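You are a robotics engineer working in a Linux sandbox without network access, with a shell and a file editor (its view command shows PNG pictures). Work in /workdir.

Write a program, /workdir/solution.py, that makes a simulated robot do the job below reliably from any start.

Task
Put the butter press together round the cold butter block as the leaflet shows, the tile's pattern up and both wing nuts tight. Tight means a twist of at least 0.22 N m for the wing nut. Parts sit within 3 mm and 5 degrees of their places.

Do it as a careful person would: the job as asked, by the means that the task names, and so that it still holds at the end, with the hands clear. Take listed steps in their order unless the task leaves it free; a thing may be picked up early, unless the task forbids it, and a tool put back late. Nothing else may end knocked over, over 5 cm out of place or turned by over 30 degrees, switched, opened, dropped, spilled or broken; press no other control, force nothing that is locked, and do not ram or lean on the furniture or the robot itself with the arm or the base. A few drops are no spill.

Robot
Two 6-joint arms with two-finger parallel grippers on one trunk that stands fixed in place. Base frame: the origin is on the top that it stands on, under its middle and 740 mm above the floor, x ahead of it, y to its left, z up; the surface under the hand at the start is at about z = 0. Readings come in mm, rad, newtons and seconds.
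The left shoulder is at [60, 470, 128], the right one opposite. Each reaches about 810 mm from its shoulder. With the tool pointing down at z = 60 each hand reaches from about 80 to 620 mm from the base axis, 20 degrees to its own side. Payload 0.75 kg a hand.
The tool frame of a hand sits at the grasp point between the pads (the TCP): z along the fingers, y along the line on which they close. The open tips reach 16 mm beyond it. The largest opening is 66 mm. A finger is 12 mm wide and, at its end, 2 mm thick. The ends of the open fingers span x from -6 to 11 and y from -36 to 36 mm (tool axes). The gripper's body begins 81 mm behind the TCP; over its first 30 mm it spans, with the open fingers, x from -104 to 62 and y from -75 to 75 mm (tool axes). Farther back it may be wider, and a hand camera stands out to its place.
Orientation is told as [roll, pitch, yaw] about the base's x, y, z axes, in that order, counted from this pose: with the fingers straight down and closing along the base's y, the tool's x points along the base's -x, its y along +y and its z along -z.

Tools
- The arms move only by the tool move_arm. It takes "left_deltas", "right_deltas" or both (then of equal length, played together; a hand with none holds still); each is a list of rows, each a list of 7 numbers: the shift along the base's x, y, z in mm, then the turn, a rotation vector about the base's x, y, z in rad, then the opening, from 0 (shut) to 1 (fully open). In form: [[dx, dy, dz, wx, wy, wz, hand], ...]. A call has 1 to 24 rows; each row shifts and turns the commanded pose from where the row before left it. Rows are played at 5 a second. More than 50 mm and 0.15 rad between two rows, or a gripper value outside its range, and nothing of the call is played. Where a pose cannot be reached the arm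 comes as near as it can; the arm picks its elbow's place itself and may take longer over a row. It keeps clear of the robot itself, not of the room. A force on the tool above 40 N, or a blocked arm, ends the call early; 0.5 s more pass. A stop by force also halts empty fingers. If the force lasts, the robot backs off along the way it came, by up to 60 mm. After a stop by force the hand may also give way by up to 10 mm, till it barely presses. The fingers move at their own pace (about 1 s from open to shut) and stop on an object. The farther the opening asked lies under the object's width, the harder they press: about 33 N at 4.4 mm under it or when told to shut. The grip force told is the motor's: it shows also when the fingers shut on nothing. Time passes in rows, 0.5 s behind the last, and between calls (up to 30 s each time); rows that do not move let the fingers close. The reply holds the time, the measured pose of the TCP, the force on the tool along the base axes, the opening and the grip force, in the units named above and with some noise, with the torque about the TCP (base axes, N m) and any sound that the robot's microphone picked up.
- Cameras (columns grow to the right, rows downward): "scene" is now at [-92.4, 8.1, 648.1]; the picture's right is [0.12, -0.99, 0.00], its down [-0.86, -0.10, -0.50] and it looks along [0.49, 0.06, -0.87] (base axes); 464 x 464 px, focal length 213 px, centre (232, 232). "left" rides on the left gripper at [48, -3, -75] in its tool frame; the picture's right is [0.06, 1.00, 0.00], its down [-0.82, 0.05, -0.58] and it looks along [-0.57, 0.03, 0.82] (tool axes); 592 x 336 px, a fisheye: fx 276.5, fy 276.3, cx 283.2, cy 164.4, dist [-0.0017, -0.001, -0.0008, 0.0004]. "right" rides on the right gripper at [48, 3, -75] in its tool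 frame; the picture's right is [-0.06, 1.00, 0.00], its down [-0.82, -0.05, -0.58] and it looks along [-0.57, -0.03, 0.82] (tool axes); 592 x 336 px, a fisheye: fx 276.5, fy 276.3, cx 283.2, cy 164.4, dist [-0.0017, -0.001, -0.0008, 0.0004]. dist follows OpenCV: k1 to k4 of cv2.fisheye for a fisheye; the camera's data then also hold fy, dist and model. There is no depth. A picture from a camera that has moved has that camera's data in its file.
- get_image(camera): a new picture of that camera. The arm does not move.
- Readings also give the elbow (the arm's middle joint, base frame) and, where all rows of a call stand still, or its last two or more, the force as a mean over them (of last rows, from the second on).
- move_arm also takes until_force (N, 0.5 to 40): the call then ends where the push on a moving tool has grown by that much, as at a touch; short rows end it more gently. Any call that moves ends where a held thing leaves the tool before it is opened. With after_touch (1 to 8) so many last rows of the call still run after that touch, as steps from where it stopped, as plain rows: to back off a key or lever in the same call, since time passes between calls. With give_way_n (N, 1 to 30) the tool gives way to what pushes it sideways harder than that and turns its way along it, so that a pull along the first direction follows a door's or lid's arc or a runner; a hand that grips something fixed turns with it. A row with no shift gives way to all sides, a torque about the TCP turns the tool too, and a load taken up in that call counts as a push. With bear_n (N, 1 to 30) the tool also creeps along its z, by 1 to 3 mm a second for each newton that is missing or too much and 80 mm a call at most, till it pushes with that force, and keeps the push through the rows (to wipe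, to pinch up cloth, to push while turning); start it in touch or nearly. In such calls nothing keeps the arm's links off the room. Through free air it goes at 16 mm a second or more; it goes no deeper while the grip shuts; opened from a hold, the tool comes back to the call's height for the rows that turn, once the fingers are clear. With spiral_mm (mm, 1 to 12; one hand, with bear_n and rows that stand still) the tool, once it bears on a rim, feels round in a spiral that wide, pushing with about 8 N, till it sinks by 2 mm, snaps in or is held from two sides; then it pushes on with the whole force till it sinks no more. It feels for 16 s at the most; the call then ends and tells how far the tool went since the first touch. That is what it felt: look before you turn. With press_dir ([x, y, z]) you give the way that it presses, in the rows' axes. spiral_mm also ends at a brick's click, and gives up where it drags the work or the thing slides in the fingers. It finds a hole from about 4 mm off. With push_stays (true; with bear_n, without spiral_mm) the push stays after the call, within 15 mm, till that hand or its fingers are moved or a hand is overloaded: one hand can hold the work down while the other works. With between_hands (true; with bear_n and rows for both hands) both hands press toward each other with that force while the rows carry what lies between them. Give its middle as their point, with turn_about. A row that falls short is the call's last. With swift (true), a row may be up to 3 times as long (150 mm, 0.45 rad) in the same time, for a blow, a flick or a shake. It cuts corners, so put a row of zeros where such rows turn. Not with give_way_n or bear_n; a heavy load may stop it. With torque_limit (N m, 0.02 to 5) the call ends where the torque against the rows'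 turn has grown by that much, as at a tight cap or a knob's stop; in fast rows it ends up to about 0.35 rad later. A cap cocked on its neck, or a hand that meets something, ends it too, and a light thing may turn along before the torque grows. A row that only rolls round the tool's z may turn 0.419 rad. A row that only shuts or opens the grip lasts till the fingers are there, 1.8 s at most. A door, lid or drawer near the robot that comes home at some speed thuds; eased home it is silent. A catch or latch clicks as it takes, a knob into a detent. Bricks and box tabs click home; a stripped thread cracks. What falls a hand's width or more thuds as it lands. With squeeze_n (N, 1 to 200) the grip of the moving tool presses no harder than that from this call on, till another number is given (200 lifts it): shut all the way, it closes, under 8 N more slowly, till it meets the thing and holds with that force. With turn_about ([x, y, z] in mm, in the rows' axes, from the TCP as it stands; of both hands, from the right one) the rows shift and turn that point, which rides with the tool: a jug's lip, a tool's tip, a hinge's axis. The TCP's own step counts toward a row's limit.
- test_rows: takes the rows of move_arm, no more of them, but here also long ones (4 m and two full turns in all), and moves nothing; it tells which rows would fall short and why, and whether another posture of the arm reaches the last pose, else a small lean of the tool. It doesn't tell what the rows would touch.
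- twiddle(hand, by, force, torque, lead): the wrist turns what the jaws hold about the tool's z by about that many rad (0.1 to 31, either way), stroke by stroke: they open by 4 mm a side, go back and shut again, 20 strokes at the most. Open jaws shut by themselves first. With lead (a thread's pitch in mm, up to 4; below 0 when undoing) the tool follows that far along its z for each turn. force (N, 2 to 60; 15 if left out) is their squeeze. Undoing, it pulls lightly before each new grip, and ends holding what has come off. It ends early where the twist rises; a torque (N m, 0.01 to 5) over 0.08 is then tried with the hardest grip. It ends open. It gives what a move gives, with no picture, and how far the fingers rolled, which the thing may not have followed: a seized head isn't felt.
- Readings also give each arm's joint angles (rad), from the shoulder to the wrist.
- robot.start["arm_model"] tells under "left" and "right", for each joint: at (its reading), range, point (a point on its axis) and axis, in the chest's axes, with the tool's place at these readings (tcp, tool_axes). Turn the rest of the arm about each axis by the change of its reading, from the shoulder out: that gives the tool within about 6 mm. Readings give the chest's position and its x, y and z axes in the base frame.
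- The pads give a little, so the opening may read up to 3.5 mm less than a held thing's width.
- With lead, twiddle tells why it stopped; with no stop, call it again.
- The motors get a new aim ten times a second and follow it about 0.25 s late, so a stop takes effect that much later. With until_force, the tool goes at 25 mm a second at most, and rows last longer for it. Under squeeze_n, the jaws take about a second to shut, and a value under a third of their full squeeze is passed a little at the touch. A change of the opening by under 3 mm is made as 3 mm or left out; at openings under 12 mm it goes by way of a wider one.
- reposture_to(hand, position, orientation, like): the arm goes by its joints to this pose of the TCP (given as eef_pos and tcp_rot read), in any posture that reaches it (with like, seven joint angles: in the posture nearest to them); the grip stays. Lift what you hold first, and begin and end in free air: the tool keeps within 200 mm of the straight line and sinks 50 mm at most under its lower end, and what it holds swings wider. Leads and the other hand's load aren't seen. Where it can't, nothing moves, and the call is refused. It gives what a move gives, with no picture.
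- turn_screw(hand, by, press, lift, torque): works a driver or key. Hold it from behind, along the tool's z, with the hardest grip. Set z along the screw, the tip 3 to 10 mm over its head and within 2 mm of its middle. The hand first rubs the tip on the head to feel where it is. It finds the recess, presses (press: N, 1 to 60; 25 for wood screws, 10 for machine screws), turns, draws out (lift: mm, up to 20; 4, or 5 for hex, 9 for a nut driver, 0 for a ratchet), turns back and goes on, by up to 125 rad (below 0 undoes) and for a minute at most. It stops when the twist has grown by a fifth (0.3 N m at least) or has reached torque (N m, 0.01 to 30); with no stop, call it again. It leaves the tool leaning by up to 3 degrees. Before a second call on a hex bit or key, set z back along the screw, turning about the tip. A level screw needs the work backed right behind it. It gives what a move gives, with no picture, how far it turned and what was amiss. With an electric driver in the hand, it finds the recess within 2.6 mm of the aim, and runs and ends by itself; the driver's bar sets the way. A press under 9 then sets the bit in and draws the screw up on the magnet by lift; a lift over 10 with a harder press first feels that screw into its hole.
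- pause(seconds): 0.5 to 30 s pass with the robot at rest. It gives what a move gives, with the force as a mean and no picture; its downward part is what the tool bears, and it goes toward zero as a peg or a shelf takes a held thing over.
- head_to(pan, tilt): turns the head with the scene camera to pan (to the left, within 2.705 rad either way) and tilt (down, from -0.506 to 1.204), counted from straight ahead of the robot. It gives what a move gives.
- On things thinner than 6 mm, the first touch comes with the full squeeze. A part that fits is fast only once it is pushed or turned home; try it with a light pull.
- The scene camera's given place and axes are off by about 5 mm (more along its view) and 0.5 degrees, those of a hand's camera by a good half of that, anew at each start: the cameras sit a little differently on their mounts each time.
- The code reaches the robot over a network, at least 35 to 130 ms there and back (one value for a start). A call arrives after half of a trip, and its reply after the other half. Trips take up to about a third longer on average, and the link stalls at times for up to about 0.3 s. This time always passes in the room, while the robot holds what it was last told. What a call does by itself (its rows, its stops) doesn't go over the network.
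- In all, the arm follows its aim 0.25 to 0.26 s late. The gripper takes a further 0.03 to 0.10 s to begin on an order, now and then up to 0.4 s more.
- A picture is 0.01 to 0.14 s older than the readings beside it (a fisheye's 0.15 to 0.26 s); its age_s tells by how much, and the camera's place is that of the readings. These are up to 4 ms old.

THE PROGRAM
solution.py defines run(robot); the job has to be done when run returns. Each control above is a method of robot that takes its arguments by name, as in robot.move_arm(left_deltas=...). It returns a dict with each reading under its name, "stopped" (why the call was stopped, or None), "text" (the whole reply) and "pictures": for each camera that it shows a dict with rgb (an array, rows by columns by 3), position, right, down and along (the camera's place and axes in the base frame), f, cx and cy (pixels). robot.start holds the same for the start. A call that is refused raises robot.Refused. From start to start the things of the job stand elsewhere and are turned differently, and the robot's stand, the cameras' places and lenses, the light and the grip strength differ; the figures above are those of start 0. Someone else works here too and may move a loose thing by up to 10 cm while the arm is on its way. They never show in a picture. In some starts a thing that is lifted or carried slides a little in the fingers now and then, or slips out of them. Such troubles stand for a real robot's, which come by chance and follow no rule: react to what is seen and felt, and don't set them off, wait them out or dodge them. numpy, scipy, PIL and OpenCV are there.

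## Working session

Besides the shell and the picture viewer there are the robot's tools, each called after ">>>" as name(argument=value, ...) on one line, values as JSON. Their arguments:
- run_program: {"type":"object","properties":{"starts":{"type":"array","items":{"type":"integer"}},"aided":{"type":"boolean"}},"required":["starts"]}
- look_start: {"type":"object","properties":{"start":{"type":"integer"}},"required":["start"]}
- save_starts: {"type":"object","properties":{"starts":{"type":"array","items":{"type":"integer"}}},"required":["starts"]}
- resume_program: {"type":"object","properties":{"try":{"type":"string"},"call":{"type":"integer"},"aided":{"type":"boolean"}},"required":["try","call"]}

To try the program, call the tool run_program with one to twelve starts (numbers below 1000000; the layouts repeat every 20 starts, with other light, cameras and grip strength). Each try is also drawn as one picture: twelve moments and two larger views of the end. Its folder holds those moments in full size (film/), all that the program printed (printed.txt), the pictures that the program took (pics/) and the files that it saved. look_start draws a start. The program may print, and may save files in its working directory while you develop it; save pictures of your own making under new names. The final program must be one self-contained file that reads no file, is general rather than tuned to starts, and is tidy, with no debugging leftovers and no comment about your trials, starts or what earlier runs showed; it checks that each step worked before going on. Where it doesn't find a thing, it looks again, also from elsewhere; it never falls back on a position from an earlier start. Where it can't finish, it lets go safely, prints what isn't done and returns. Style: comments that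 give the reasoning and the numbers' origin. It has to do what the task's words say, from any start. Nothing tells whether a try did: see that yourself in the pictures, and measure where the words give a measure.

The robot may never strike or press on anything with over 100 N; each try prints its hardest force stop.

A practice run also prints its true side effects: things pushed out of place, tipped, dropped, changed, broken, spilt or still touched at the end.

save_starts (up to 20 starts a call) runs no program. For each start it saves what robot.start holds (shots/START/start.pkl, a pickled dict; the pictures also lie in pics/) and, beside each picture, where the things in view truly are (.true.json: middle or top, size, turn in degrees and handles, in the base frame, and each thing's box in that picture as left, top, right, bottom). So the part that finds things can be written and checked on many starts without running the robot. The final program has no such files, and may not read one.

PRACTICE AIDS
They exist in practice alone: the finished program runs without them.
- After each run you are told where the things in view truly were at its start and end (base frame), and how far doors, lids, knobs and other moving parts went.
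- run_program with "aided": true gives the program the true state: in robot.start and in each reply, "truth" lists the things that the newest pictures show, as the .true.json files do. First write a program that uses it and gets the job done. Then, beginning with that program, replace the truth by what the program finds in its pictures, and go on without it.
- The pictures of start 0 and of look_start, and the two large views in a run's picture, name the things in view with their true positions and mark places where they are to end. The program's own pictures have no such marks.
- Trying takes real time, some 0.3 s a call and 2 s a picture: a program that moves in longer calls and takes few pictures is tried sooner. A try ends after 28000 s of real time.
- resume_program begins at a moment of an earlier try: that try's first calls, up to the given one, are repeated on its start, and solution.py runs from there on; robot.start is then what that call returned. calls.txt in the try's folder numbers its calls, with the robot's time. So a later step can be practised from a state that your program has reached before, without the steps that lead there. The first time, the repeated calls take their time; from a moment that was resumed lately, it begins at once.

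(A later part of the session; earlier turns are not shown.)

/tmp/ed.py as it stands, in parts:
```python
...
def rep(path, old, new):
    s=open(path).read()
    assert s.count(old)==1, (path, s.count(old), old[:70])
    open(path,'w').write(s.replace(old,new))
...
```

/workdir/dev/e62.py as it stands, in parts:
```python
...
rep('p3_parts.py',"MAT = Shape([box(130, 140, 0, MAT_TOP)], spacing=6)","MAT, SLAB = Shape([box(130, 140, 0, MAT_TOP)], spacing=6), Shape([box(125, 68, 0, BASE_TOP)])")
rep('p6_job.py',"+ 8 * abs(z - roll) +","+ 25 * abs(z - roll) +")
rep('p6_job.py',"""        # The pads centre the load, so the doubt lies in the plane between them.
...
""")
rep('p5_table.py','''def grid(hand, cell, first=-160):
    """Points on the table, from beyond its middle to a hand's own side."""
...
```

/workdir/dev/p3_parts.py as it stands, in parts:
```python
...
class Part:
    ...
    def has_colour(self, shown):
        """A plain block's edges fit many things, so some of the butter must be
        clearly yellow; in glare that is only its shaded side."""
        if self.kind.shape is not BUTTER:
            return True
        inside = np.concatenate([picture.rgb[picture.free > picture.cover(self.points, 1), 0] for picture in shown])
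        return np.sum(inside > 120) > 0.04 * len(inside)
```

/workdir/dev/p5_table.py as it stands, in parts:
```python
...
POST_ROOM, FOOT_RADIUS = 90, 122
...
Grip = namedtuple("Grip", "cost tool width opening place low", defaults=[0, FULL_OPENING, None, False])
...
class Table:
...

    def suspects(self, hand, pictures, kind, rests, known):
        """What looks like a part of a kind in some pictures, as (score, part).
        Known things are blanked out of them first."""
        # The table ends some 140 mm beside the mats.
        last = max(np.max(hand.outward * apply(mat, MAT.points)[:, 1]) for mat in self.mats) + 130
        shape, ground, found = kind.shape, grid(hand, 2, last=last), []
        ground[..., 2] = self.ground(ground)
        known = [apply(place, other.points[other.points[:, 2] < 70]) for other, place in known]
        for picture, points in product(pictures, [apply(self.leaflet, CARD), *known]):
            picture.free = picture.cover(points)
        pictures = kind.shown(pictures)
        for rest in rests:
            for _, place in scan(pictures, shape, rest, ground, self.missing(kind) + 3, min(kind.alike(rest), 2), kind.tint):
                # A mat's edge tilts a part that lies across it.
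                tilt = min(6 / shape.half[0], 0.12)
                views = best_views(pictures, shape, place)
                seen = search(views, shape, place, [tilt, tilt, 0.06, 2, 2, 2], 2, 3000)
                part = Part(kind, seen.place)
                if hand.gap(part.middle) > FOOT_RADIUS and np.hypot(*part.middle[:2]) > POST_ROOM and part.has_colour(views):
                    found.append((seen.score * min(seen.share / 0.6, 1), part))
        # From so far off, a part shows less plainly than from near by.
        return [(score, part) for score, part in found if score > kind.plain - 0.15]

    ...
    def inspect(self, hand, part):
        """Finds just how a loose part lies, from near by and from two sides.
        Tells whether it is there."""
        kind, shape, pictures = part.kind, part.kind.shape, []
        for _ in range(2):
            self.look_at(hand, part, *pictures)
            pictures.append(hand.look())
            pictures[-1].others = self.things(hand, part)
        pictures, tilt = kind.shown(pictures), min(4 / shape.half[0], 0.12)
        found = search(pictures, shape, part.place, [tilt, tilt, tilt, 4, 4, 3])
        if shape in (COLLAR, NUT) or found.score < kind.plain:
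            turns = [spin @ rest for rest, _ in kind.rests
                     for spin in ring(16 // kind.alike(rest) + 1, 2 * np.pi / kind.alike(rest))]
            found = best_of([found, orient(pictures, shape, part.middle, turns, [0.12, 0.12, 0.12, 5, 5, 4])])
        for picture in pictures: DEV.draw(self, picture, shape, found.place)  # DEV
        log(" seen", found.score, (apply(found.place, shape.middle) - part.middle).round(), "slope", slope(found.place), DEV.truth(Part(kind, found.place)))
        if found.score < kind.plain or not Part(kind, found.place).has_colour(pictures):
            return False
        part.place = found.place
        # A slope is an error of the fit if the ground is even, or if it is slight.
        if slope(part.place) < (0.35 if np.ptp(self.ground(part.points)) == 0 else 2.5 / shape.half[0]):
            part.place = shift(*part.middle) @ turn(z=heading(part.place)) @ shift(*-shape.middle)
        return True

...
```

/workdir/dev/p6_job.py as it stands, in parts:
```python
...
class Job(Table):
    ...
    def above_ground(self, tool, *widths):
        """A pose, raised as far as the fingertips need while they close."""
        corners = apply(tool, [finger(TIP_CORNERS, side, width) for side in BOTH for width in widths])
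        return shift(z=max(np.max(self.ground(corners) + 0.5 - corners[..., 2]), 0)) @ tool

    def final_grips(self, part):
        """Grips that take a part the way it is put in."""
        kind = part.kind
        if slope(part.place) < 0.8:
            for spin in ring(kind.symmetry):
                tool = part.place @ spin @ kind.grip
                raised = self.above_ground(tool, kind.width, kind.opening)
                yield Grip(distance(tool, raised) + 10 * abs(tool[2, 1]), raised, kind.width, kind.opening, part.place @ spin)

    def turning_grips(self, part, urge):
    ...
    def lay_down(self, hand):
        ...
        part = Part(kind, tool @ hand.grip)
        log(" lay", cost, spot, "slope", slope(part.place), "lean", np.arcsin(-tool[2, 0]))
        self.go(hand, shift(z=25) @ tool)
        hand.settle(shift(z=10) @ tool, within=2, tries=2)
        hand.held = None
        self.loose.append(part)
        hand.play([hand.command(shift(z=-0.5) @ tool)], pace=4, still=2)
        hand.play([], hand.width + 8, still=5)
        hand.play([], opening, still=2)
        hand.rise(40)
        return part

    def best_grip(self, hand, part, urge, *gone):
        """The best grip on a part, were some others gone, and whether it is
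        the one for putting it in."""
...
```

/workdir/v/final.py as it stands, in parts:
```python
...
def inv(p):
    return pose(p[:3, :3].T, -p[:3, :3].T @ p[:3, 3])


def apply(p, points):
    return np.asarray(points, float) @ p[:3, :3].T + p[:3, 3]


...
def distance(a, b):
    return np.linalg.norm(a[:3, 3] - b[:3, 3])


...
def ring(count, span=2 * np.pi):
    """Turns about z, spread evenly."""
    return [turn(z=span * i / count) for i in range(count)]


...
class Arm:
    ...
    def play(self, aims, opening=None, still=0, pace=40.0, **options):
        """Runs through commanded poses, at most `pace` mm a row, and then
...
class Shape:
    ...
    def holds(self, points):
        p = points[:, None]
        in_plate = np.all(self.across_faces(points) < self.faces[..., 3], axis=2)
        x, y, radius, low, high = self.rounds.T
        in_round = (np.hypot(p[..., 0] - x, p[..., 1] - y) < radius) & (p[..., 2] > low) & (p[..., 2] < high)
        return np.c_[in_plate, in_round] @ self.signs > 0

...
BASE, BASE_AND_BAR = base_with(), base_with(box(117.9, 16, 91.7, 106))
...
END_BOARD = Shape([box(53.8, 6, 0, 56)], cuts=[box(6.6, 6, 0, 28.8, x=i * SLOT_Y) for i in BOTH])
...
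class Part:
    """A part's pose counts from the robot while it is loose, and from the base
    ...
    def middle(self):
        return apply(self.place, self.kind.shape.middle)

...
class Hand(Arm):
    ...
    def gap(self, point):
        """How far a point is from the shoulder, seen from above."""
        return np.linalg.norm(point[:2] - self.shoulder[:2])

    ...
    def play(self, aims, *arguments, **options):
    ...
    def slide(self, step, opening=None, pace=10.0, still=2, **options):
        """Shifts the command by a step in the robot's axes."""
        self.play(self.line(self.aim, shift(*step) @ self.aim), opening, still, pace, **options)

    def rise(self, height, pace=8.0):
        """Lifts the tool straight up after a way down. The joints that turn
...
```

```bash
cd /workdir; grep -n -A60 "injected\|DROP\|drop" runs/045_start147/out.txt | tail -90 | cut -c1-220
```

```text
100:DROP end board 30 [33.1 -2.  86.9]
101:Trouble: dropped.
102-== end board [56.  0.] call 277 t 537.4
103- suspect end board 0.36 0.1 [377. 551.  21.] 0.6 T[19,178,-15|z36 y-85 t0]
104- seen 0.04 [ 9. 12.  2.] slope 0.23 T[27,190,-13|z36 y-85 t0]
105- suspect end board 0.38 0.33 [292. -33.  37.] 2.07 T[38,-81,-55|z92 y-95 t90]
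106- seen 0.35 [-1.  6. -3.] slope 0.16 T[37,-80,-58|z92 y-87 t90]
107- suspect end board 0.4 0.28 [117.  89.  61.] 0.17 T[-56,52,3|z58 y76 t0]
108- seen 0.29 [15.  1. -4.] slope 0.24 T[-41,53,-1|z58 y76 t0]
109- suspect end board 0.36 0.21 [83. 99.  5.] 1.57 T[-90,62,-53|z58 y76 t0]
110- seen 0.14 [13. -7.  2.] slope 0.3 T[-77,54,-52|z58 y76 t0]
111- suspect end board 0.4 0.03 [117.  89.  61.] 0.17 T[-56,52,3|z58 y76 t0]
112- seen 0.14 [  1. -16.  -1.] slope 0.33 T[-55,36,1|z58 y76 t0]
113- suspect end board 0.64 0.62 [257.  51.  90.] 1.59 T[3,-1,-2|z92 y-87 t90]
114- seen 0.61 [0. 0. 1.] slope 1.55 T[3,-1,-0|z92 y-87 t90]
115- seen 0.65 [0. 0. 0.] slope 1.56 T[3,-0,0|z92 y-87 t90]
116- grips inf 6.12 13.2 False
117- near 0.8 [ 0.35  0.56 -0.11]
118- shut 12.5 [-3.5 -5.5  2.3  0.1 -1.  -2.6] [-0.9  2.1  2.5]
119- in hand 0.78 [ 11.    2.8 -12.7   0.    0.7   0. ]
120- lay 5.87 [280. 245.   8.] slope 0.06 lean -0.8
121- seen 0.33 [-12.   5.  -7.] slope 0.08 T[21,-9,15|z14 y-113 t90]
122-Trouble: the end board is not where it was.
123-== end board [56.  0.] call 399 t 820.6
124- suspect end board 0.64 0.62 [249. 259.  12.] 1.51 T[2,-0,-2|z14 y-113 t90]
125- seen 0.67 [ 2. -1.  2.] slope 1.58 T[3,-1,-0|z14 y-113 t90]
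126- seen 0.7 [-0.  0.  1.] slope 1.55 T[3,-1,0|z14 y-113 t90]
127- grips inf 6.78 13.2 False
128- near 0.77 [ 0.78 -0.54  0.3 ]
129- shut 12.5 [-0.9  1.6 -1.6  0.5  0.2 -0.5] [-2.5  1.5  7.5]
130- in hand 0.82 [ 32.4  12.3 -14.5  -0.1   0.4   0.2]
131- lay 3.67 [280. 245.   8.] slope 0.02 lean 0.96
132- seen 0.32 [10.  9. -2.] slope 0.03 T[-9,-13,21|z14 y136 t90]
133-Trouble: the end board is not where it was.
134-== end board [56.  0.] call 452 t 950.1
135- suspect end board 0.68 0.66 [302. 266.  17.] 1.59 T[3,-1,3|z14 y136 t90]
136- seen 0.71 [ 1.  0. -3.] slope 1.58 T[4,-0,0|z14 y136 t90]
137- seen 0.73 [ 0.  0. -0.] slope 1.56 T[4,-0,0|z14 y136 t90]
138- grips inf 5.94 13.2 False
139- near 0.74 [ 0.57 -0.78  0.2 ]
140- shut 12.5 [ 5.1  2.1  0.8  0.3  0.4 -1.2] [-2.8  2.3  8.3]
141- in hand 0.79 [-4.2 -0.3  3.1  0.1  1.   0.1]
142- lay 2.93 [280. 245.   8.] slope 0.01 lean 0.96
143- seen 0.31 [  1.  -0. -22.] slope 1.54 T[-16,-21,0|z14 y136 t90]
144-Trouble: the end board is not where it was.
145-== end board [56.  0.] call 504 t 1075.7
146- suspect end board 0.67 0.48 [99. 28. 28.] 0.01 T[-74,-9,-30|z58 y76 t0]
147- seen 0.31 [-7.  1. -3.] slope 0.13 T[-81,-8,-34|z58 y76 t0]
148- suspect end board 0.69 0.43 [299. 265.  15.] 1.56 T[2,-1,1|z14 y136 t90]
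149- seen 0.64 [ 1. -0. -1.] slope 1.58 T[3,-1,-0|z14 y136 t90]
150- seen 0.78 [0. 0. 0.] slope 1.58 T[3,-0,0|z14 y136 t90]
151- grips inf 5.86 13.2 False
152- near 0.77 [ 0.32 -0.29  0.36]
153- shut 12.5 [-3.8  1.4 -6.4 -0.1  0.6 -0.7] [ 1.5 -0.5  6.1]
154- in hand 0.87 [-16.2  -3.5   3.1   0.1  -0.6  -0.6]
155- lay 6.98 [280. 245.   8.] slope 0.06 lean -0.8
156- seen 0.31 [-5.  7.  3.] slope 0.07 T[-21,-14,-9|z48 y136 t91]
157-Trouble: the end board is not where it was.
158-TRUE tile(-1,-0,32,t0) bloc(0,-1,59,t0) boar(-1,-34,54,t0) boar(-57,0,58,t0) boar(-0,34,54,t0) boar(19,36,128,t90) boar(18,34,92,t90) boar(-57,2,121,t3) boar(2,39,118,t4) boar(5,-39,118,t3)
159-GAVE UP too many attempts have failed ['putting in 1 x end board']
```

```bash
cd /workdir; cat runs/045_start149/out.txt | tail -70 | cut -c1-220; cat dev/stress.py dev/bench.py
```

```text
base left 5
leaflet 0.82 [ -1.6  -0.3  36.  546.6 -46.7   0.3] base [   0.     0.  2361.   328.3   -7.1    0.8] [ -0.  -8.   5.   8. -13. -69.] [ 2.  3. -6.  3.  8. 34.]
 found plunger bar 0.72 [ 366. -282.   23.] 0.01 T[1,2,-0|z23 y-103 t0]
 found pattern tile 0.73 [ 239. -440.   18.] 0.02 T[1,1,0|z18 y-69 t0]
 found butter 0.67 [ 208. -217.   20.] 0.09 T[1,1,-2|z22 y115 t7]
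 found wing nut 0.65 [ 447. -441.   19.] 1.63 T[2,1,2|z17 y-65 t90]
 found wing nut 0.57 [ 528. -404.    6.] 1.93 T[2,1,-2|z8 y116 t117]
 found collar 0.77 [ 500. -457.   13.] 0.47 T[2,1,2|z11 y-31 t31]
 found collar 0.74 [ 461. -203.   15.] 0.03 T[2,2,1|z14 y126 t0]
 found long board 0.82 [263. 351.  42.] 0.0 T[-0,-0,2|z40 y-92 t0]
 found long board 0.81 [321. 349.  41.] 0.0 T[-0,-0,1|z40 y-92 t0]
 found end board 0.8 [395. 252.  36.] 0.01 T[-1,0,-0|z36 y-92 t0]
 found end board 0.7 [388. 378.  37.] 0.01 T[0,0,1|z36 y-92 t0]
 found peg 0.62 [464. 372.  40.] 0.01 T[-0,1,1|z39 y88 t0]
 found peg 0.62 [465. 408.  40.] 0.03 T[-1,1,1|z39 y88 t0]
 found peg 0.61 [461. 300.  41.] 0.02 T[-1,1,2|z39 y88 t0]
 found peg 0.6 [462. 336.  40.] 0.0 T[-1,1,1|z39 y88 t0]
slide 411.6 -> 5.48 0.0 [   0.    0. -300.  220.   20.    0.]
 plan 3.33 10 left 0.39
 at grip [-0.9  1.4 -9.1  0.5  2.5 -0.1] [ 0.1 -0.6  7.1]
 dragged [-28.7  19.7 -12.3   5.5   5.4   4. ] [-27.79  -5.84  15.48  -0.03] [ 11.1 -13.8  -4. ] 55.2
  base left 0.75 [  0.1   0.7   5.2 -15.7   0.3   0.2]
 base now [   2.     4.9 2833.3  227.5   11.4    0.9] [([228.0, 12.0, 68.0], -18.0)]
slide 10.26 -> 5.48 0.0 [   0.    0. -300.  220.   20.    0.]
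== pattern tile [0. 0.] call 69 t 137.0
 seen 0.72 [ 1. -0. -1.] slope 0.0 T[2,1,-0|z18 y-69 t0]
 grips 1.37 inf 0 False
 near 0.91 [0.11 0.17 0.37]
 shut 48.8 [ -3.5   0.9 -12.3  -0.3  -0.7  -0.8] [-0.9  0.2  3. ]
DROP pattern tile 100 [ 29.5 -96.   94.7]
Trouble: dropped.
== pattern tile [0. 0.] call 92 t 186.8
  ! 101  10.53
 suspect pattern tile 0.72 0.72 [228. -88.   9.] 0.03 T[0,2,-1|z10 y163 t0]
 seen 0.69 [-0.  0.  0.] slope 0.01 T[0,2,-0|z10 y163 t0]
 seen 0.77 [0. 0. 0.] slope 0.01 T[0,2,-0|z10 y163 t0]
 grips 30.05 281.56 49.2 True
 near 0.91 [-0.34  0.39 -0.13]
 shut 0.0 [-3.1  1.  -1.2 -1.1 -1.2  0.7] [0.8 0.3 0.9]
Trouble: the pattern tile is not where it was.
== pattern tile [0. 0.] call 122 t 249.8
 sits 0.42 0.93 [ 7.8 -2.8  0.  -1.4 -3.8  2.2] T[-3,100,24|z10 y163 t0]
 sits 0.34 0.81 [42.1 -8.3  0.1  1.6 -2.7 -4.6] T[1,101,17|z10 y163 t0]
 suspect pattern tile 0.67 0.61 [225.   4.  32.] 3.09 T[-3,94,22|z10 y163 t0]
 seen 0.73 [ 0.  8. -8.] slope 3.02 T[-2,102,13|z10 y163 t0]
 seen 0.8 [ 3.  1. -4.] slope 3.12 T[0,103,10|z10 y163 t0]
 grips inf 112.57 49.2 True
 near 0.94 [ 1.48 -0.34  1.04]
 shut 0.0 [-1.1 -0.9 -2.8  0.2  0.6  2.3] [ 0.  -0.9  0.5]
Trouble: the pattern tile is not where it was.
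== pattern tile [0. 0.] call 159 t 328.9
 sits 0.4 0.91 [-1.7 16.4 -0.3 -2.   0.5 -7.4] T[-3,105,15|z10 y163 t0]
 sits 0.34 0.93 [ 4.6 -0.9  1.3  1.9  0.7 -6. ] T[2,104,16|z10 y163 t0]
 suspect pattern tile 0.52 0.49 [232. -42.  40.] 3.08 T[4,48,30|z10 y163 t0]
 seen 0.64 [-18.   7. -10.] slope 1.81 T[-13,55,20|z10 y163 t0]
 seen 0.59 [-8.  3.  5.] slope 1.7 T[-21,58,25|z10 y163 t0]
 grips inf 10.79 49.2 False
 near 0.31 [ 2.58 -2.17 -0.46]
Trouble: the pattern tile is not where it was.
== pattern tile [0. 0.] call 195 t 421.7
 sits 0.47 1.0 [-54.7   0.5   0.4  -3.5   4.2  25.2] T[-3,109,47|z10 y163 t0]
 sits 0.31 0.83 [16.6  2.7  0.7 -1.6  3.5 -2.7] T[-1,107,19|z10 y163 t0]
 suspect pattern tile 0.46 0.45 [210. -47.  54.] 1.36 T[-18,43,44|z10 y163 t0]
 seen 0.61 [ 9. -1. -9.] slope 1.75 T[-9,42,35|z10 y163 t0]
 seen 0.67 [ -0.   4. -15.] slope 1.72 T[-9,45,20|z10 y163 t0]
 grips inf 7.53 49.2 False
 near 0.2 [-0.91  1.04  1.5 ]
Trouble: the pattern tile is not where it was.
TRUE
GAVE UP too many attempts have failed ['putting in 1 x pattern tile']
"""dev only: lets parts fall on their way to the press, to practise the recovery"""
import sys; sys.path.insert(0,'/workdir/dev')
from aid import *
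import p6_job
p6_job.ATTEMPTS=5
_put=Job.put
def main(robot):
    seed=int(os.getcwd().split('start')[-1]);rng=np.random.default_rng(seed);done=set()
    def put(self,hand,seat):
        kind=hand.held;n=len(self.placed)
        if n not in done:
            done.add(n)
            if rng.random()<(0.3 if seed%2 else 0.4*(n>=6)):
                goal=min((hand.base@shift(z=kind.hover+15)@seat@s@inv(hand.grip) for s in ring(kind.turns)),key=hand.strain)
                back=hand.tool[:3,3]-goal[:3,3];back[2]=0;d=rng.choice([0,0,30,60,100]);off=back/np.linalg.norm(back)*d+np.r_[rng.normal(0,4,2),0]
                goal=shift(*off)@goal
                if d: goal=hand.true(hand.raised(hand.command(goal),125 if n<10 else 150))
                self.go(hand,goal)
                print('DROP',kind.name,d,mm(self.over(hand,seat))[3:])
                hand.held=None;hand.play([],hand.width+14,still=5);hand.rise(20);hand.play([],0,still=5);hand.held=kind
                raise Slip('dropped')
        return _put(self,hand,seat)
    Job.put=put
    job=begin(robot)
    try: job.assemble();end='done'
    except Mishap as m: end=f'GAVE UP {m} {job.left_to_do()[:1]}'
    job.withdraw();report(job);print(end)
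def run(robot): harness.go(robot,main)
import sys; sys.path.insert(0,'/workdir/dev')
from aid import *
import p6_job
def main(robot):
    job=begin(robot)
    try: job.assemble();end='done'
    except Mishap as m: end=f'GAVE UP {m} {job.left_to_do()}'
    job.withdraw();report(job);print(end)
def run(robot): harness.go(robot,main)
```

```bash
cd /workdir; for s in 142 144 146 148 151 141; do echo "#### $s"; grep -A16 "DROP plunger" runs/045_start$s/out.txt | cut -c1-170; tail -2 runs/045_start$s/out.txt | cut -c1-400; done
```

```text
#### 142
DROP plunger bar 100 [ 66.8 -72.8  66.8]
Trouble: dropped.
== plunger bar [0. 0.] call 649 t 1328.5
 suspect plunger bar 0.4 0.34 [ 219. -132.   13.] 0.08 T[-1,1,-9|z22 y177 t176]
 seen 0.25 [ 4. -4. -6.] slope 0.15 T[3,-3,-15|z22 y177 t176]
Trouble: a plunger bar is nowhere to be seen.
== plunger bar [0. 0.] call 745 t 1522.8
 suspect plunger bar 0.38 0.34 [213. -39.  45.] 0.18 T[-7,94,23|z22 y177 t176]
 seen 0.36 [ 2. 17. -5.] slope 0.27 T[-5,110,18|z22 y177 t176]
 suspect plunger bar 0.42 0.11 [ 220. -133.    6.] 0.07 T[-0,-0,-16|z22 y177 t176]
 seen 0.34 [-1.  2. -1.] slope 0.08 T[-1,1,-16|z22 y177 t176]
Trouble: a plunger bar is nowhere to be seen.
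== plunger bar [0. 0.] call 845 t 1735.2
 suspect plunger bar 0.42 0.13 [212. -38.  44.] 0.01 T[-8,95,22|z22 y177 t176]
 seen 0.32 [ 2. -9. -4.] slope 0.27 T[-6,86,18|z22 y177 t176]
 suspect plunger bar 0.48 -0.08 [ 218. -132.   25.] 0.16 T[-2,1,3|z22 y177 t176]
 seen 0.25 [-0. -5.  3.] slope 0.38 T[-3,-4,6|z22 y177 t176]
TRUE tile(-0,1,32,t0) bloc(-0,1,59,t0) boar(0,34,54,t0) boar(56,0,58,t0) boar(-1,-33,54,t0) boar(-57,0,58,t0) peg(-27,49,43,t0) peg(28,48,43,t0) peg(28,-47,43,t0) peg(-29,-47,43,t0) peg(-27,-50,125,t6) peg(-28,-55,94,t19) peg(25,-48,127,t8) peg(-28,51,124,t8) peg(24,53,129,t8) boar(-58,-1,118,t3) boar(58,-1,122,t3) boar(-1,-36,119,t4) boar(-3,39,117,t4)
GAVE UP too many attempts have failed ['putting in 1 x plunger bar']
#### 144
DROP plunger bar 0 [ 2.2  5.2 53.7]
Trouble: dropped.
== plunger bar [0. 0.] call 534 t 1051.2
  base right 0.59 [-0.8 -1.6 -2.1 -0.9 -0.3 -0. ]
 sits 0.32 0.74 [-7.6  0.5  0.6  3.5  1.6  6.6] T[10,1,-34|z131 y169 t76]
  base right 0.56 [ 6.3 -0.9  2.8 -1.8  0.8 -2.3]
 sits 0.24 0.71 [25.3  7.6  1.9 -1.8 -1.2 -5.9] T[-3,-19,-21|z103 y164 t92]
 suspect plunger bar 0.47 0.44 [237.  88.  47.] 0.25 T[17,34,-56|z103 y164 t92]
 seen 0.31 [  2. -14.  -5.] slope 0.11 T[23,30,-61|z103 y165 t90]
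 suspect plunger bar 0.39 0.35 [222. -31.  44.] 0.09 T[6,-76,-59|z103 y165 t92]
 seen 0.44 [-4. 16. -4.] slope 0.08 T[2,-60,-63|z103 y165 t92]
 suspect plunger bar 0.39 0.34 [202. -27.  47.] 0.17 T[-14,-72,-56|z103 y165 t92]
 seen 0.38 [ 4. 13. -7.] slope 0.11 T[-9,-59,-63|z103 y165 t92]
 suspect plunger bar 0.37 0.08 [237.  87.  35.] 0.16 T[21,42,-68|z103 y165 t92]
 seen 0.32 [-9. -2.  9.] slope 0.13 T[13,45,-58|z102 y167 t90]
Trouble: a plunger bar is nowhere to be seen.
== plunger bar [0. 0.] call 651 t 1323.1
TRUE tile(-0,0,32,t0) bloc(1,1,59,t0) boar(-0,34,54,t0) boar(55,-0,58,t0) boar(-1,-34,54,t0) boar(-57,0,58,t0) peg(-28,-48,43,t0) peg(28,-48,43,t0) peg(28,47,43,t0) peg(-28,48,43,t0) bar(-3,-6,103,t92) bar(-2,-1,131,t76) peg(-26,-48,126,t8) peg(25,-50,128,t8) peg(-26,50,127,t8) peg(27,48,125,t7) boar(-58,-1,122,t3) boar(56,-0,124,t4) boar(-1,-36,120,t5) boar(-0,39,113,t4)
GAVE UP too many attempts have failed ['putting in 1 x plunger bar']
#### 146
DROP plunger bar 0 [-8.9 -5.5 55.2]
Trouble: dropped.
== plunger bar [0. 0.] call 578 t 1191.3
  base right 0.54 [-5.4  8.5 -6.1 -1.  -1.2 -2.7]
 sits 0.54 0.75 [127.5  56.6  89.2  -0.2  -4.7  14.9] T[11,15,-9|z112 y168 t61]
  base right 0.55 [-5.4 -0.7  5.5 -0.8  0.6 -0.8]
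 sits 0.36 0.72 [-209.1   19.8   90.4    0.2  -11.8   24.1] T[9,10,-0|z112 y168 t61]
 suspect plunger bar 0.36 0.32 [226. -43.  47.] 0.23 T[4,-41,-65|z112 y168 t61]
 seen 0.26 [ 4. -6. -3.] slope 0.22 T[5,-55,-61|z105 y163 t57]
Trouble: a plunger bar is nowhere to be seen.
== plunger bar [0. 0.] call 677 t 1404.2
  base right 0.43 [-11.6  -1.9  -5.5  -0.7  -1.3   1.5]
 sits 0.54 0.74 [38.7 12.4 -0.8 -3.8  1.8  3.1] T[7,15,-11|z105 y163 t57]
  base right 0.58 [ 2.1 -1.8 -1.6 -0.3  0.9 -0.5]
 sits 0.35 0.7 [ 23.2 -11.3  -2.2   2.9   2.5  -6.5] T[14,15,-21|z105 y163 t57]
Trouble: a plunger bar is nowhere to be seen.
== plunger bar [0. 0.] call 774 t 1614.9
TRUE tile(-0,0,32,t0) bloc(0,-4,59,t0) boar(0,34,54,t0) boar(56,-1,58,t0) boar(0,-34,54,t0) boar(-56,-1,58,t0) peg(28,47,43,t0) peg(-27,48,43,t0) peg(28,-48,43,t0) peg(-28,-48,43,t0) bar(-1,7,102,t92) peg(-27,-50,125,t8) peg(26,-52,127,t9) peg(-28,49,125,t7) peg(23,48,123,t7) peg(19,15,107,t0) boar(-59,-5,123,t4) boar(58,2,124,t3) boar(1,-36,120,t5) boar(-3,38,117,t4)
GAVE UP too many attempts have failed ['putting in 1 x plunger bar']
#### 148
DROP plunger bar 60 [ 39.5 -57.   64.4]
Trouble: dropped.
== plunger bar [0. 0.] call 622 t 1269.0
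 suspect plunger bar 0.4 0.36 [234. -85.  26.] 0.23 T[-3,2,3|z23 y154 t180]
 seen 0.34 [ 1.  1. 10.] slope 0.06 T[-2,2,13|z23 y154 t180]
 suspect plunger bar 0.4 0.11 [235. -84.  18.] 0.18 T[-2,3,-5|z23 y154 t180]
 seen 0.43 [  0.  -0. -11.] slope 0.03 T[-2,2,-15|z23 y154 t180]
 suspect plunger bar 0.39 0.2 [532.  41.  17.] 0.05 T[295,128,-6|z23 y154 t180]
 seen 0.39 [8. 5. 0.] slope 0.09 T[303,133,-6|z23 y154 t180]
 suspect plunger bar 0.38 0.18 [532.  74.  17.] 0.03 T[295,161,-6|z23 y154 t180]
 seen 0.42 [ 7. -1.  4.] slope 0.01 T[302,160,-2|z23 y154 t180]
 suspect plunger bar 0.35 -0.34 [531.  60.  18.] 0.02 T[294,147,-5|z23 y154 t180]
 seen 0.46 [ 9. -1. -5.] slope 0.58 T[303,145,-10|z23 y154 t180]
 suspect plunger bar 0.39 0.2 [531.  -0.  17.] 0.03 T[294,87,-6|z23 y154 t180]
 seen 0.33 [-4. -3. 10.] slope 0.58 T[289,84,4|z23 y154 t180]
 suspect plunger bar 0.39 -0.05 [531.  -0.  17.] 0.03 T[294,87,-6|z23 y154 t180]
 seen 0.27 [14. -1. -7.] slope 0.14 T[308,86,-12|z23 y154 t180]
TRUE tile(-1,-1,32,t0) bloc(0,-1,59,t0) boar(1,-34,54,t0) boar(-56,-0,58,t0) boar(0,34,54,t0) boar(57,1,58,t0) peg(-29,-48,43,t0) peg(28,47,43,t0) peg(28,-48,43,t0) peg(-28,46,43,t0) peg(26,48,125,t7) peg(-27,48,127,t8) peg(25,-50,128,t8) peg(-25,-49,125,t8) boar(57,4,124,t3) boar(-57,1,122,t4) boar(0,38,120,t3) boar(1,-36,117,t4)
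GAVE UP too many attempts have failed ['putting in 1 x plunger bar']
#### 151
DROP plunger bar 100 [ 65.  -77.2  67.2]
Trouble: dropped.
== plunger bar [0. 0.] call 737 t 1529.5
 suspect plunger bar 0.42 0.38 [223. -36.  43.] 0.04 T[-137,280,20|z23 y-86 t0]
 seen 0.39 [-8. 16. -4.] slope 0.16 T[-145,297,16|z23 y-86 t0]
 suspect plunger bar 0.39 0.12 [294. 558.  14.] 0.04 T[-66,874,-9|z23 y-86 t0]
 seen 0.29 [-2.  9. -6.] slope 0.41 T[-69,884,-15|z23 y-86 t0]
 suspect plunger bar 0.36 0.1 [362. 559.  14.] 0.02 T[2,875,-9|z23 y-86 t0]
 seen 0.25 [-3. -4. -3.] slope 0.16 T[-1,871,-12|z23 y-86 t0]
 suspect plunger bar 0.38 0.3 [ 201. -159.   15.] 0.05 T[-159,157,-8|z23 y-86 t0]
 seen 0.28 [ 3.  9. -1.] slope 0.48 T[-157,166,-10|z23 y-86 t0]
 suspect plunger bar 0.38 0.05 [ 201. -159.   15.] 0.05 T[-159,157,-8|z23 y-86 t0]
 seen 0.25 [ 6.  2. -1.] slope 0.06 T[-153,159,-9|z23 y-86 t0]
 suspect plunger bar 0.37 0.1 [269. 561.  15.] 0.13 T[-91,877,-8|z23 y-86 t0]
 seen 0.21 [ 5. -7.  2.] slope 0.2 T[-85,869,-6|z23 y-86 t0]
 suspect plunger bar 0.37 -0.15 [269. 561.  15.] 0.13 T[-91,877,-8|z23 y-86 t0]
 seen 0.3 [ 1. 14.  8.] slope 0.02 T[-89,891,1|z23 y-86 t0]
TRUE tile(0,0,32,t0) bloc(0,-1,59,t0) boar(-0,33,54,t0) boar(56,-0,58,t0) boar(-1,-34,54,t0) boar(-56,0,58,t0) peg(28,48,43,t0) peg(-28,48,43,t0) peg(28,-48,43,t0) peg(-28,-48,43,t0) peg(-27,-50,125,t7) peg(24,-49,128,t9) peg(-27,47,129,t7) peg(28,52,124,t8) boar(-60,-4,123,t4) boar(57,-4,121,t3) boar(0,-37,117,t4) boar(-3,39,117,t4)
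GAVE UP too many attempts have failed ['putting in 1 x plunger bar']
#### 141
DROP plunger bar 0 [ 7.4 -1.2 48.3]
Trouble: dropped.
== plunger bar [0. 0.] call 951 t 2040.7
  base right 0.36 [10.  -7.1  0.5 -0.7 -1.3 -0.6]
Trouble: the base is not where it was.
== plunger bar [0. 0.] call 957 t 2054.3
  base right 0.34 [-20.4  10.6  -2.5  -4.9  -0.5   4.9]
Trouble: the base is not where it was.
== plunger bar [0. 0.] call 964 t 2068.8
  base right 0.38 [31.5 10.4  3.  -3.3 -0.8 -3.8]
Trouble: the base is not where it was.
== plunger bar [0. 0.] call 970 t 2082.0
  base right 0.31 [-6.5 -1.2 -3.1 -0.9 -3.3 -6.6]
Trouble: the base is not where it was.
TRUE tile(-1,-0,32,t0) bloc(0,0,59,t0) boar(0,34,54,t0) boar(-55,-0,58,t0) boar(-0,-34,54,t0) boar(56,-1,58,t0) peg(-27,-49,43,t0) peg(28,-49,43,t0) peg(-28,48,43,t0) peg
GAVE UP too many attempts have failed ['putting in 1 x plunger bar']
TRUE tile(-1,-0,32,t0) bloc(0,0,59,t0) boar(0,34,54,t0) boar(-55,-0,58,t0) boar(-0,-34,54,t0) boar(56,-1,58,t0) peg(-27,-49,43,t0) peg(28,-49,43,t0) peg(-28,48,43,t0) peg(28,48,43,t0) bar(7,-1,136,t0) peg(26,48,126,t7) peg(-27,45,128,t7) peg(24,-50,122,t8) peg(-26,-48,125,t8) boar(58,1,117,t4) boar(-56,2,86,t0) boar(-2,35,116,t4) boar(1,-3,108,t5) boar(-29,-14,108,t0) boar(4,-37,117,t4)
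GAVE UP too many attempts have failed ['putting in 1 x plunger bar']
```

```bash
cd /workdir; ls runs/045_start144 | head -30; ls runs/045_start144/film; cat dev/sl.py; cat dev/aid.py
```

```text
calls.txt
cp.txt
cp_1.pkl
cp_10.pkl
cp_2.pkl
cp_3.pkl
cp_4.pkl
cp_5.pkl
cp_6.pkl
cp_7.pkl
cp_8.pkl
cp_9.pkl
cp_slid.pkl
cp_survey.pkl
film
film.png
log.pkl
m_0046.jpg
m_0063.jpg
m_0064.jpg
m_0066.jpg
m_0082.jpg
m_0083.jpg
m_0085.jpg
m_0100.jpg
m_0101.jpg
m_0105.jpg
m_0107.jpg
m_0112.jpg
m_0120.jpg
00_0s.png
01_52s.png
02_120s.png
03_189s.png
04_302s.png
05_468s.png
06_721s.png
07_893s.png
08_1104s.png
09_1366s.png
10_1693s.png
11_2084s.png
from aid import *
import glob,re
for f in sorted(glob.glob('/workdir/runs/0[3-9]*_*/out.txt')):
    run=f.split('/')[-2]
    if int(run[:3])<int(sys.argv[1]): continue
    L=open(f).read().split('\n');kind='base';ev=[];w=''
    for i,l in enumerate(L):
        if l.startswith('=='): kind=l[3:].split('[')[0]
        if l.startswith(' shut'): w=l.split()[1]
        if l.startswith('  !') and 'left the tool' in l and L[i+1].startswith('Trouble') and not (kind.startswith('wing') and float(w)>30): ev.append((int(l.split()[1]),kind,w))
    if ev:
        lg=harness.load(run)
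        for n,kind,w in ev:
            s='right' if 'right_deltas' in lg[n][1] else 'left';o=lg[n][2]
            k=max(j for j in range(n) if 'squeeze_n' in lg[j][1]);p=lg[k][2]
            print(run[:3],run[9:],kind,w,'at',np.round(o[s+'_eef_pos']),'moved',np.round(np.subtract(o[s+'_eef_pos'],p[s+'_eef_pos'])),f"dt {o['t']-p['t']:.1f} calls {n-k}")
from p6_job import *
import harness,sys,os
NAMES={'pattern tile':'pattern tile','butter':'cold butter block','long board':'long side board','end board':'short end board','peg':'red peg','plunger bar':'plunger bar','collar':'spacer collar','wing nut':'wing nut'}
class T: robot=None;seen={};job=None
def draw(job,picture,shape,place):
    picture.drawn=getattr(picture,'drawn',[])+[picture.outline(shape,place)[1]]
    im=cv2.resize(picture.rgb.astype(np.uint8),None,fx=2,fy=2,interpolation=cv2.INTER_CUBIC)
    for k,u in enumerate(picture.drawn):
        for a in u: cv2.circle(im,tuple(((a+.5)*2-.5).round().astype(int)),1,[(0,0,255),(255,0,255),(0,255,255)][k%3],-1)
    cv2.imwrite(f'm_{picture.n:04d}.jpg',im[::-1,::-1,::-1],[cv2.IMWRITE_JPEG_QUALITY,80])
def truth(part):
    """the nearest true thing of that kind, as last told"""
    tr=T.robot.truths
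    if part is None: return [(t['centre'],t['yaw']) for t in tr if 'base' in t['name']][:1] or ''
    ts=[t for t in tr if t['name']==NAMES[part.kind.name]]
    if not ts: return ''
    t=min(ts,key=lambda t:np.linalg.norm(t['centre']-part.middle));d=part.middle-t['centre']
    return f"T[{d[0]:.0f},{d[1]:.0f},{d[2]:.0f}|z{t['centre'][2]:.0f} y{t['yaw']:.0f} t{t.get('tilt',0):.0f}]"
_snap=Hand.snap
def snap(self):
    p=_snap(self);p.n=self.robot.n;return p
Hand.snap=snap
DEV.draw=staticmethod(draw);DEV.truth=staticmethod(truth);DEV.save=staticmethod(lambda name,job:harness.save(name,job.robot,job,KINDS))
def begin(robot):
    T.robot=robot;T.job=Job(robot);return T.job
def resume(run,name,robot):
    T.robot=robot;job=T.job=harness.restore(run,name,robot,KINDS);job.right.readings.update(robot.start);return job
def report(job):
    """true poses of the placed parts, counted from the true base"""
    tr=T.robot.truths;b=[t for t in tr if 'base' in t['name']]
    if not b: return
    B=shift(*b[0]['centre'][:2])@turn(z=np.radians(b[0]['yaw']))
    print('TRUE',*[f"{t['name'].split()[-1][:4]}({c[0]:.0f},{c[1]:.0f},{c[2]:.0f},t{t.get('tilt',0):.0f})" for t in tr if t['name'] in NAMES.values() for c in [apply(inv(B),t['centre'])] if abs(c[0])<125 and abs(c[1])<68])
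def butter():
    tr=T.robot.truths;b=[t for t in tr if 'press base' in t['name']];u=[t for t in tr if 'block' in t['name']]
    if not b or not u: return ''
    y=np.radians((b[0]['yaw']+90)%180-90);return 'T'+str(apply(inv(shift(*b[0]['centre'][:2])@turn(z=y)),u[0]['centre'])[:2].round(1))
DEV.butter=staticmethod(butter)
```

```bash
cd /workdir/dev; python3 sl.py 36 2>&1 | tail -30; tail -12 ../runs/045_start151/out.txt | cut -c1-200 | head -3; ls ../runs/045_start151/ | grep -v "^m_\|^cp_"; 
```

```text
037 41 base  at [232.  16.  54.] moved [-112.  -28.   14.] dt 18.0 calls 16
037 45 pattern tile  48.6 at [231.   4.  48.] moved [ 7. -5. -3.] dt 25.4 calls 16
037 53 pattern tile  48.8 at [238.  21.  86.] moved [-10. 504.  51.] dt 13.1 calls 5
037 58 base  at [198.  25.  51.] moved [-174.  -60.   12.] dt 17.1 calls 13
038 43 base  at [211.  21.  50.] moved [-110.  -54.   10.] dt 19.5 calls 17
038 43 long board  11.1 at [267. 464. 119.] moved [-1.  0. 43.] dt 2.6 calls 2
038 47 long board  11.1 at [239. 332. 112.] moved [-1.  2. 35.] dt 2.5 calls 1
038 47 end board  10.8 at [382. 247. 100.] moved [-0.  1. 34.] dt 2.7 calls 1
039 63 wing nut  16.8 at [ 333. -264.   60.] moved [-2. -1. 35.] dt 2.9 calls 1
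039 63 wing nut  16.8 at [ 330. -265.   59.] moved [-2. -1. 35.] dt 2.8 calls 1
039 71 long board  11.2 at [220. -21. 110.] moved [ -38. -364.   33.] dt 21.1 calls 11
040 83 butter again call 331 t 0 45.6 at [ 106. -135.   61.] moved [-1. -1. 36.] dt 3.0 calls 1
040 83 long board drop call 710 t 0 14.6 at [265. 388.  61.] moved [-2.  2. 36.] dt 2.7 calls 1
043 101 base  at [232.  22.  50.] moved [-111.  -23.   10.] dt 16.1 calls 14
043 101 plunger bar  31.5 at [219.  21. 180.] moved [-97. 285. 135.] dt 17.4 calls 9
043 108 plunger bar  31.3 at [ 366. -290.   76.] moved [-3. -2. 33.] dt 2.7 calls 1
043 109 end board  10.9 at [394. 249. 101.] moved [-2.  2. 33.] dt 2.7 calls 1
043 109 end board  10.9 at [391. 260.  93.] moved [-1.  1. 26.] dt 2.4 calls 1
043 118 base  at [199.  26.  49.] moved [-174.  -59.   10.] dt 18.0 calls 14
043 118 butter  45.4 at [ 183. -116.  132.] moved [ 22.  67. 103.] dt 4.6 calls 2
044 122 end board  10.9 at [380. 293.  98.] moved [-2.  2. 34.] dt 2.9 calls 1
044 126 collar  24.5 at [ 454. -145.  183.] moved [-23.  44. 159.] dt 4.5 calls 2
045 140 pattern tile  48.6 at [ 232. -374.   70.] moved [-3. -1. 35.] dt 2.8 calls 1
045 140 long board  11.1 at [236. 410. 106.] moved [-0.  0. 28.] dt 1.7 calls 1
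045 140 long board  11.1 at [253. 403. 245.] moved [ 16. -15. 167.] dt 4.2 calls 2
 seen 0.34 [4. 2. 4.] slope 0.3 T[92,602,-6|z23 y-86 t0]
Trouble: a plunger bar is nowhere to be seen.
== plunger bar [0. 0.] call 1079 t 2323.0
calls.txt
cp.txt
film
film.png
log.pkl
out.txt
pics
printed.txt
solution.py
```

View /workdir/runs/045_start151/film.png

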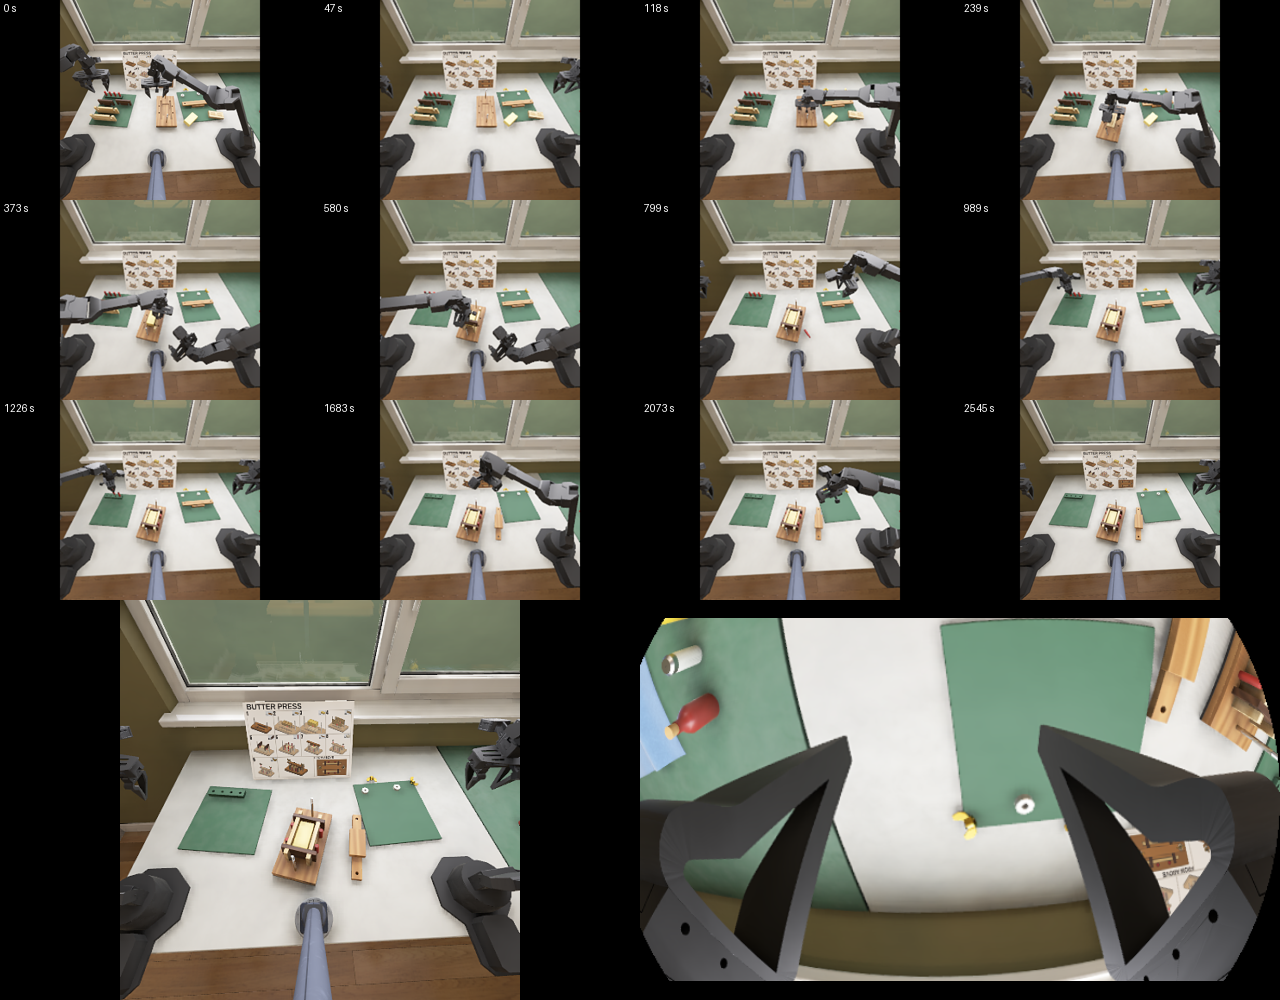

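```bash
cd /workdir; rm -rf dev_old8; mkdir dev_old8; cp dev/p*.py dev/head.txt dev_old8/; cd dev; cat ed.py; python3 - <<'E'
from ed import *
rep('p6_job.py','''            for spin in ring(kind.symmetry):
                tool = part.place @ spin @ kind.grip
                raised = self.above_ground(tool, kind.width, kind.opening)
                yield Grip(distance(tool, raised) + 10 * abs(tool[2, 1]), raised, kind.width, kind.opening, part.place @ spin)
''','''            for spin, (cost, opening) in product(ring(kind.symmetry), [(0, kind.opening), (12, kind.width + 5)]):
                tool = part.place @ spin @ kind.grip
                raised = self.above_ground(tool, kind.width, opening)
                # Every grip is some 10 mm deep.
                cost += distance(tool, raised) + 30 * max(distance(tool, raised) - 6, 0) + 10 * abs(tool[2, 1])
                yield Grip(cost, raised, kind.width, opening, part.place @ spin)
''')
rep('p6_job.py','''        """Grips that take a part the way it is put in."""''','''        """Grips that take a part the way it is put in, if need be with the
        fingers barely open."""''')
rep('p6_job.py','''        hand.play([], opening, still=2)
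        hand.rise(40)
        return part''','''        hand.play([], opening, still=2)
        if shape is END_BOARD:
            # A finger may be in a notch that is open only below.
            hand.slide(-25 * hand.tool[:3, 2], pace=5)
        hand.rise(40)
        return part''')
rep('p5_table.py','''    def suspects(self, hand, pictures, kind, rests, known):''','''    def may_be(self, hand, part, pictures):
        """Whether a fit may be a true part. The base's recess has the very
        outline of the tile, but such a tile would lie deep in the wood."""
        sunk = BASE.holds(apply(inv(hand.base), part.points + (0, 0, 5))).mean() > 0.1
        return (not sunk and part.has_colour(pictures)
                and hand.gap(part.middle) > FOOT_RADIUS and np.hypot(*part.middle[:2]) > POST_ROOM)

    def suspects(self, hand, pictures, kind, rests, known):''')
rep('p5_table.py','''                if hand.gap(part.middle) > FOOT_RADIUS and np.hypot(*part.middle[:2]) > POST_ROOM and part.has_colour(views):''','''                if self.may_be(hand, part, views):''')
rep('p5_table.py','''not Part(kind, found.place).has_colour(pictures):''','''not self.may_be(hand, Part(kind, found.place), pictures):''')
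E
python3 build.py /workdir/v/final.py; cat build.py; python3 mock.py 040_start73 survey 2>&1 | tail -3
```

```text
import sys
def rep(path, old, new):
    s=open(path).read()
    assert s.count(old)==1, (path, s.count(old), old[:70])
    open(path,'w').write(s.replace(old,new))
def span(path, first, nxt, new):
    """replace from the text `first` up to (not including) the text `nxt`"""
    s=open(path).read()
    assert s.count(first)==1,(path,s.count(first),first)
    i=s.index(first); j=s.index(nxt,i+len(first)) if nxt else len(s)
    open(path,'w').write(s[:i]+new+s[j:])
never called run
1994 lines; over 125 columns: 4
"""python3 dev/build.py out.py: the tidy single file"""
import ast,re,sys
src=open('/workdir/dev/head.txt').read()
for n in ('p1_arm','p2_vision','p3_parts','p4_hand','p5_table','p6_job'):
    text=open(f'/workdir/dev/{n}.py').read()
    lines=text.split('\n');drop={i for i,l in enumerate(lines) if l.rstrip().endswith('# DEV')}
    for node in ast.walk(ast.parse(text)):
        if isinstance(node,ast.Expr) and isinstance(node.value,ast.Call) and getattr(node.value.func,'id','')=='log':
            drop|=set(range(node.lineno-1,node.end_lineno))
    src+='\n'.join(l for i,l in enumerate(lines) if i not in drop).strip('\n')+'\n\n\n'
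src=re.sub(r'\n{4,}','\n\n\n',src).rstrip('\n')+'\n'
assert 'DEV' not in src and not re.search(r'\blog\(',src)
tree=ast.parse(src)
# names that are set but never read
for f in ast.walk(tree):
    if isinstance(f,(ast.FunctionDef,ast.Module)):
        names=[n for n in ast.walk(f) if isinstance(n,ast.Name)]
        stored={n.id for n in (names if isinstance(f,ast.FunctionDef) else [m for s in f.body if isinstance(s,ast.Assign) for m in ast.walk(s) if isinstance(m,ast.Name)]) if isinstance(n.ctx,ast.Store)}
        if isinstance(f,ast.FunctionDef): stored|={a.arg for a in f.args.args}-{'self'}
        unused=stored-{n.id for n in names if isinstance(n.ctx,ast.Load)}-{'_'}
        if unused: print('unused in',getattr(f,'name','module'),unused)
for f in ast.walk(tree):
    if isinstance(f,ast.FunctionDef) and len(re.findall(r'\b'+f.name+r'\b',src))<2 and not f.name.startswith('__'): print('never called',f.name)
print(len(src.splitlines()),'lines; over 125 columns:',sum(len(l)>125 for l in src.splitlines()))
open(sys.argv[1],'w').write(src)
  nut 0.9 [0. 0. 0. 0.] -1.46 None
 gave 0.14
done 1343.7000000001285 796
```

```bash
cd /workdir; awk 'length>120{print FILENAME":"FNR": "length": "$0}' v/final.py
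```

```text
v/final.py:489: 121:     moves = np.vstack([np.transpose([np.sum((picture.project(apply(middle @ nudge(step), points)) - pixels) * normals, 1)
v/final.py:544: 122:         steep = picture.camera[2, 3] - grid[..., 2] > 0.65 * np.linalg.norm(grid[..., :2] - picture.camera[:2, 3], axis=2)
v/final.py:563: 128:     attitude = shift(*-apply(attitude, shape.middle) * (1, 1, 0) - (0, 0, apply(attitude, shape.points)[:, 2].min())) @ attitude
v/final.py:578: 122:         merit = sum(maps[i][row:row + rows, column:column + columns] for i, (row, column) in zip(bins, cells)) / len(keep)
v/final.py:607: 122:                  cuts=[box(49.5, 25.3, FLOOR, BASE_TOP)] + [box(78.5, 6.45, FLOOR, BASE_TOP, y=i * SLOT_Y) for i in BOTH],
v/final.py:717: 127:         self.ups = np.array([[*(rest @ spin)[2, :3], regrips] for rest, regrips in self.rests for spin in ring(self.symmetry)])
v/final.py:778: 128:     Kind("wing nut", NUT, "right", [shift(i * ROD_X, 0, THREAD_TOP) @ turn(z=QUARTER) for i in BOTH], tips(x=-2, z=1.5), 17, 34,
v/final.py:1090: 124:         return ([(BASE, hand.base)] + [(part.kind.shape, hand.base @ part.place) for part in self.placed if part not in but]
v/final.py:1166: 124:         return [sighting(picture, MAT, found) for picture, found in fits.items() if found.score > 0.6 and found.share > 0.3]
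v/final.py:1226: 125:             for _, place in scan(pictures, shape, rest, ground, self.missing(kind) + 3, min(kind.alike(rest), 2), kind.tint):
v/final.py:1244: 123:                     if self.missing(kind) and all(np.linalg.norm(part.middle - other.middle) > 22 for other in self.loose):
v/final.py:1285: 123:             hidden = np.any([other.hides(apply(inv(place), points), apply(inv(place), eye)) for other, place in things], 0)
v/final.py:1287: 122:             views += [Grip(lean + 20 * hidden.mean() + alike + higher / 4, shift(z=higher) @ tool) for higher in (0, 100)]
v/final.py:1328: 123:         picture.others = [(BASE, base)] + [(part.kind.shape, base @ part.place) for part in self.placed if part is not but]
v/final.py:1329: 125:         picture.others += [(hand.held.shape, base @ self.load(hand)) for hand in self.hands if hand.held and hand is not but]
v/final.py:1630: 125:         views = [Grip(10 * abs(angle - 0.95), flat(hand.base) @ turn(z=-angle * hand.outward) @ tips(x=-185, z=60, lean=0.7))
v/final.py:1799: 127:         views = [Grip(5 * (lean + 0.5), flat(hand.base) @ shift(z=255) @ pointing_down(yaw, lean) @ shift(*-hand.mount[:3, 3]))
v/final.py:1813: 123:         over = self.choose(hand, [Grip(0, hand.base @ spin @ tips(z=BUTTER_TOP + 6), opening=20) for spin in ring(2)]).tool
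v/final.py:1972: 121:         return [f"putting in {count} x {name}" for name, count in counts.items() if count] + ["tightening the wing nuts"]
```

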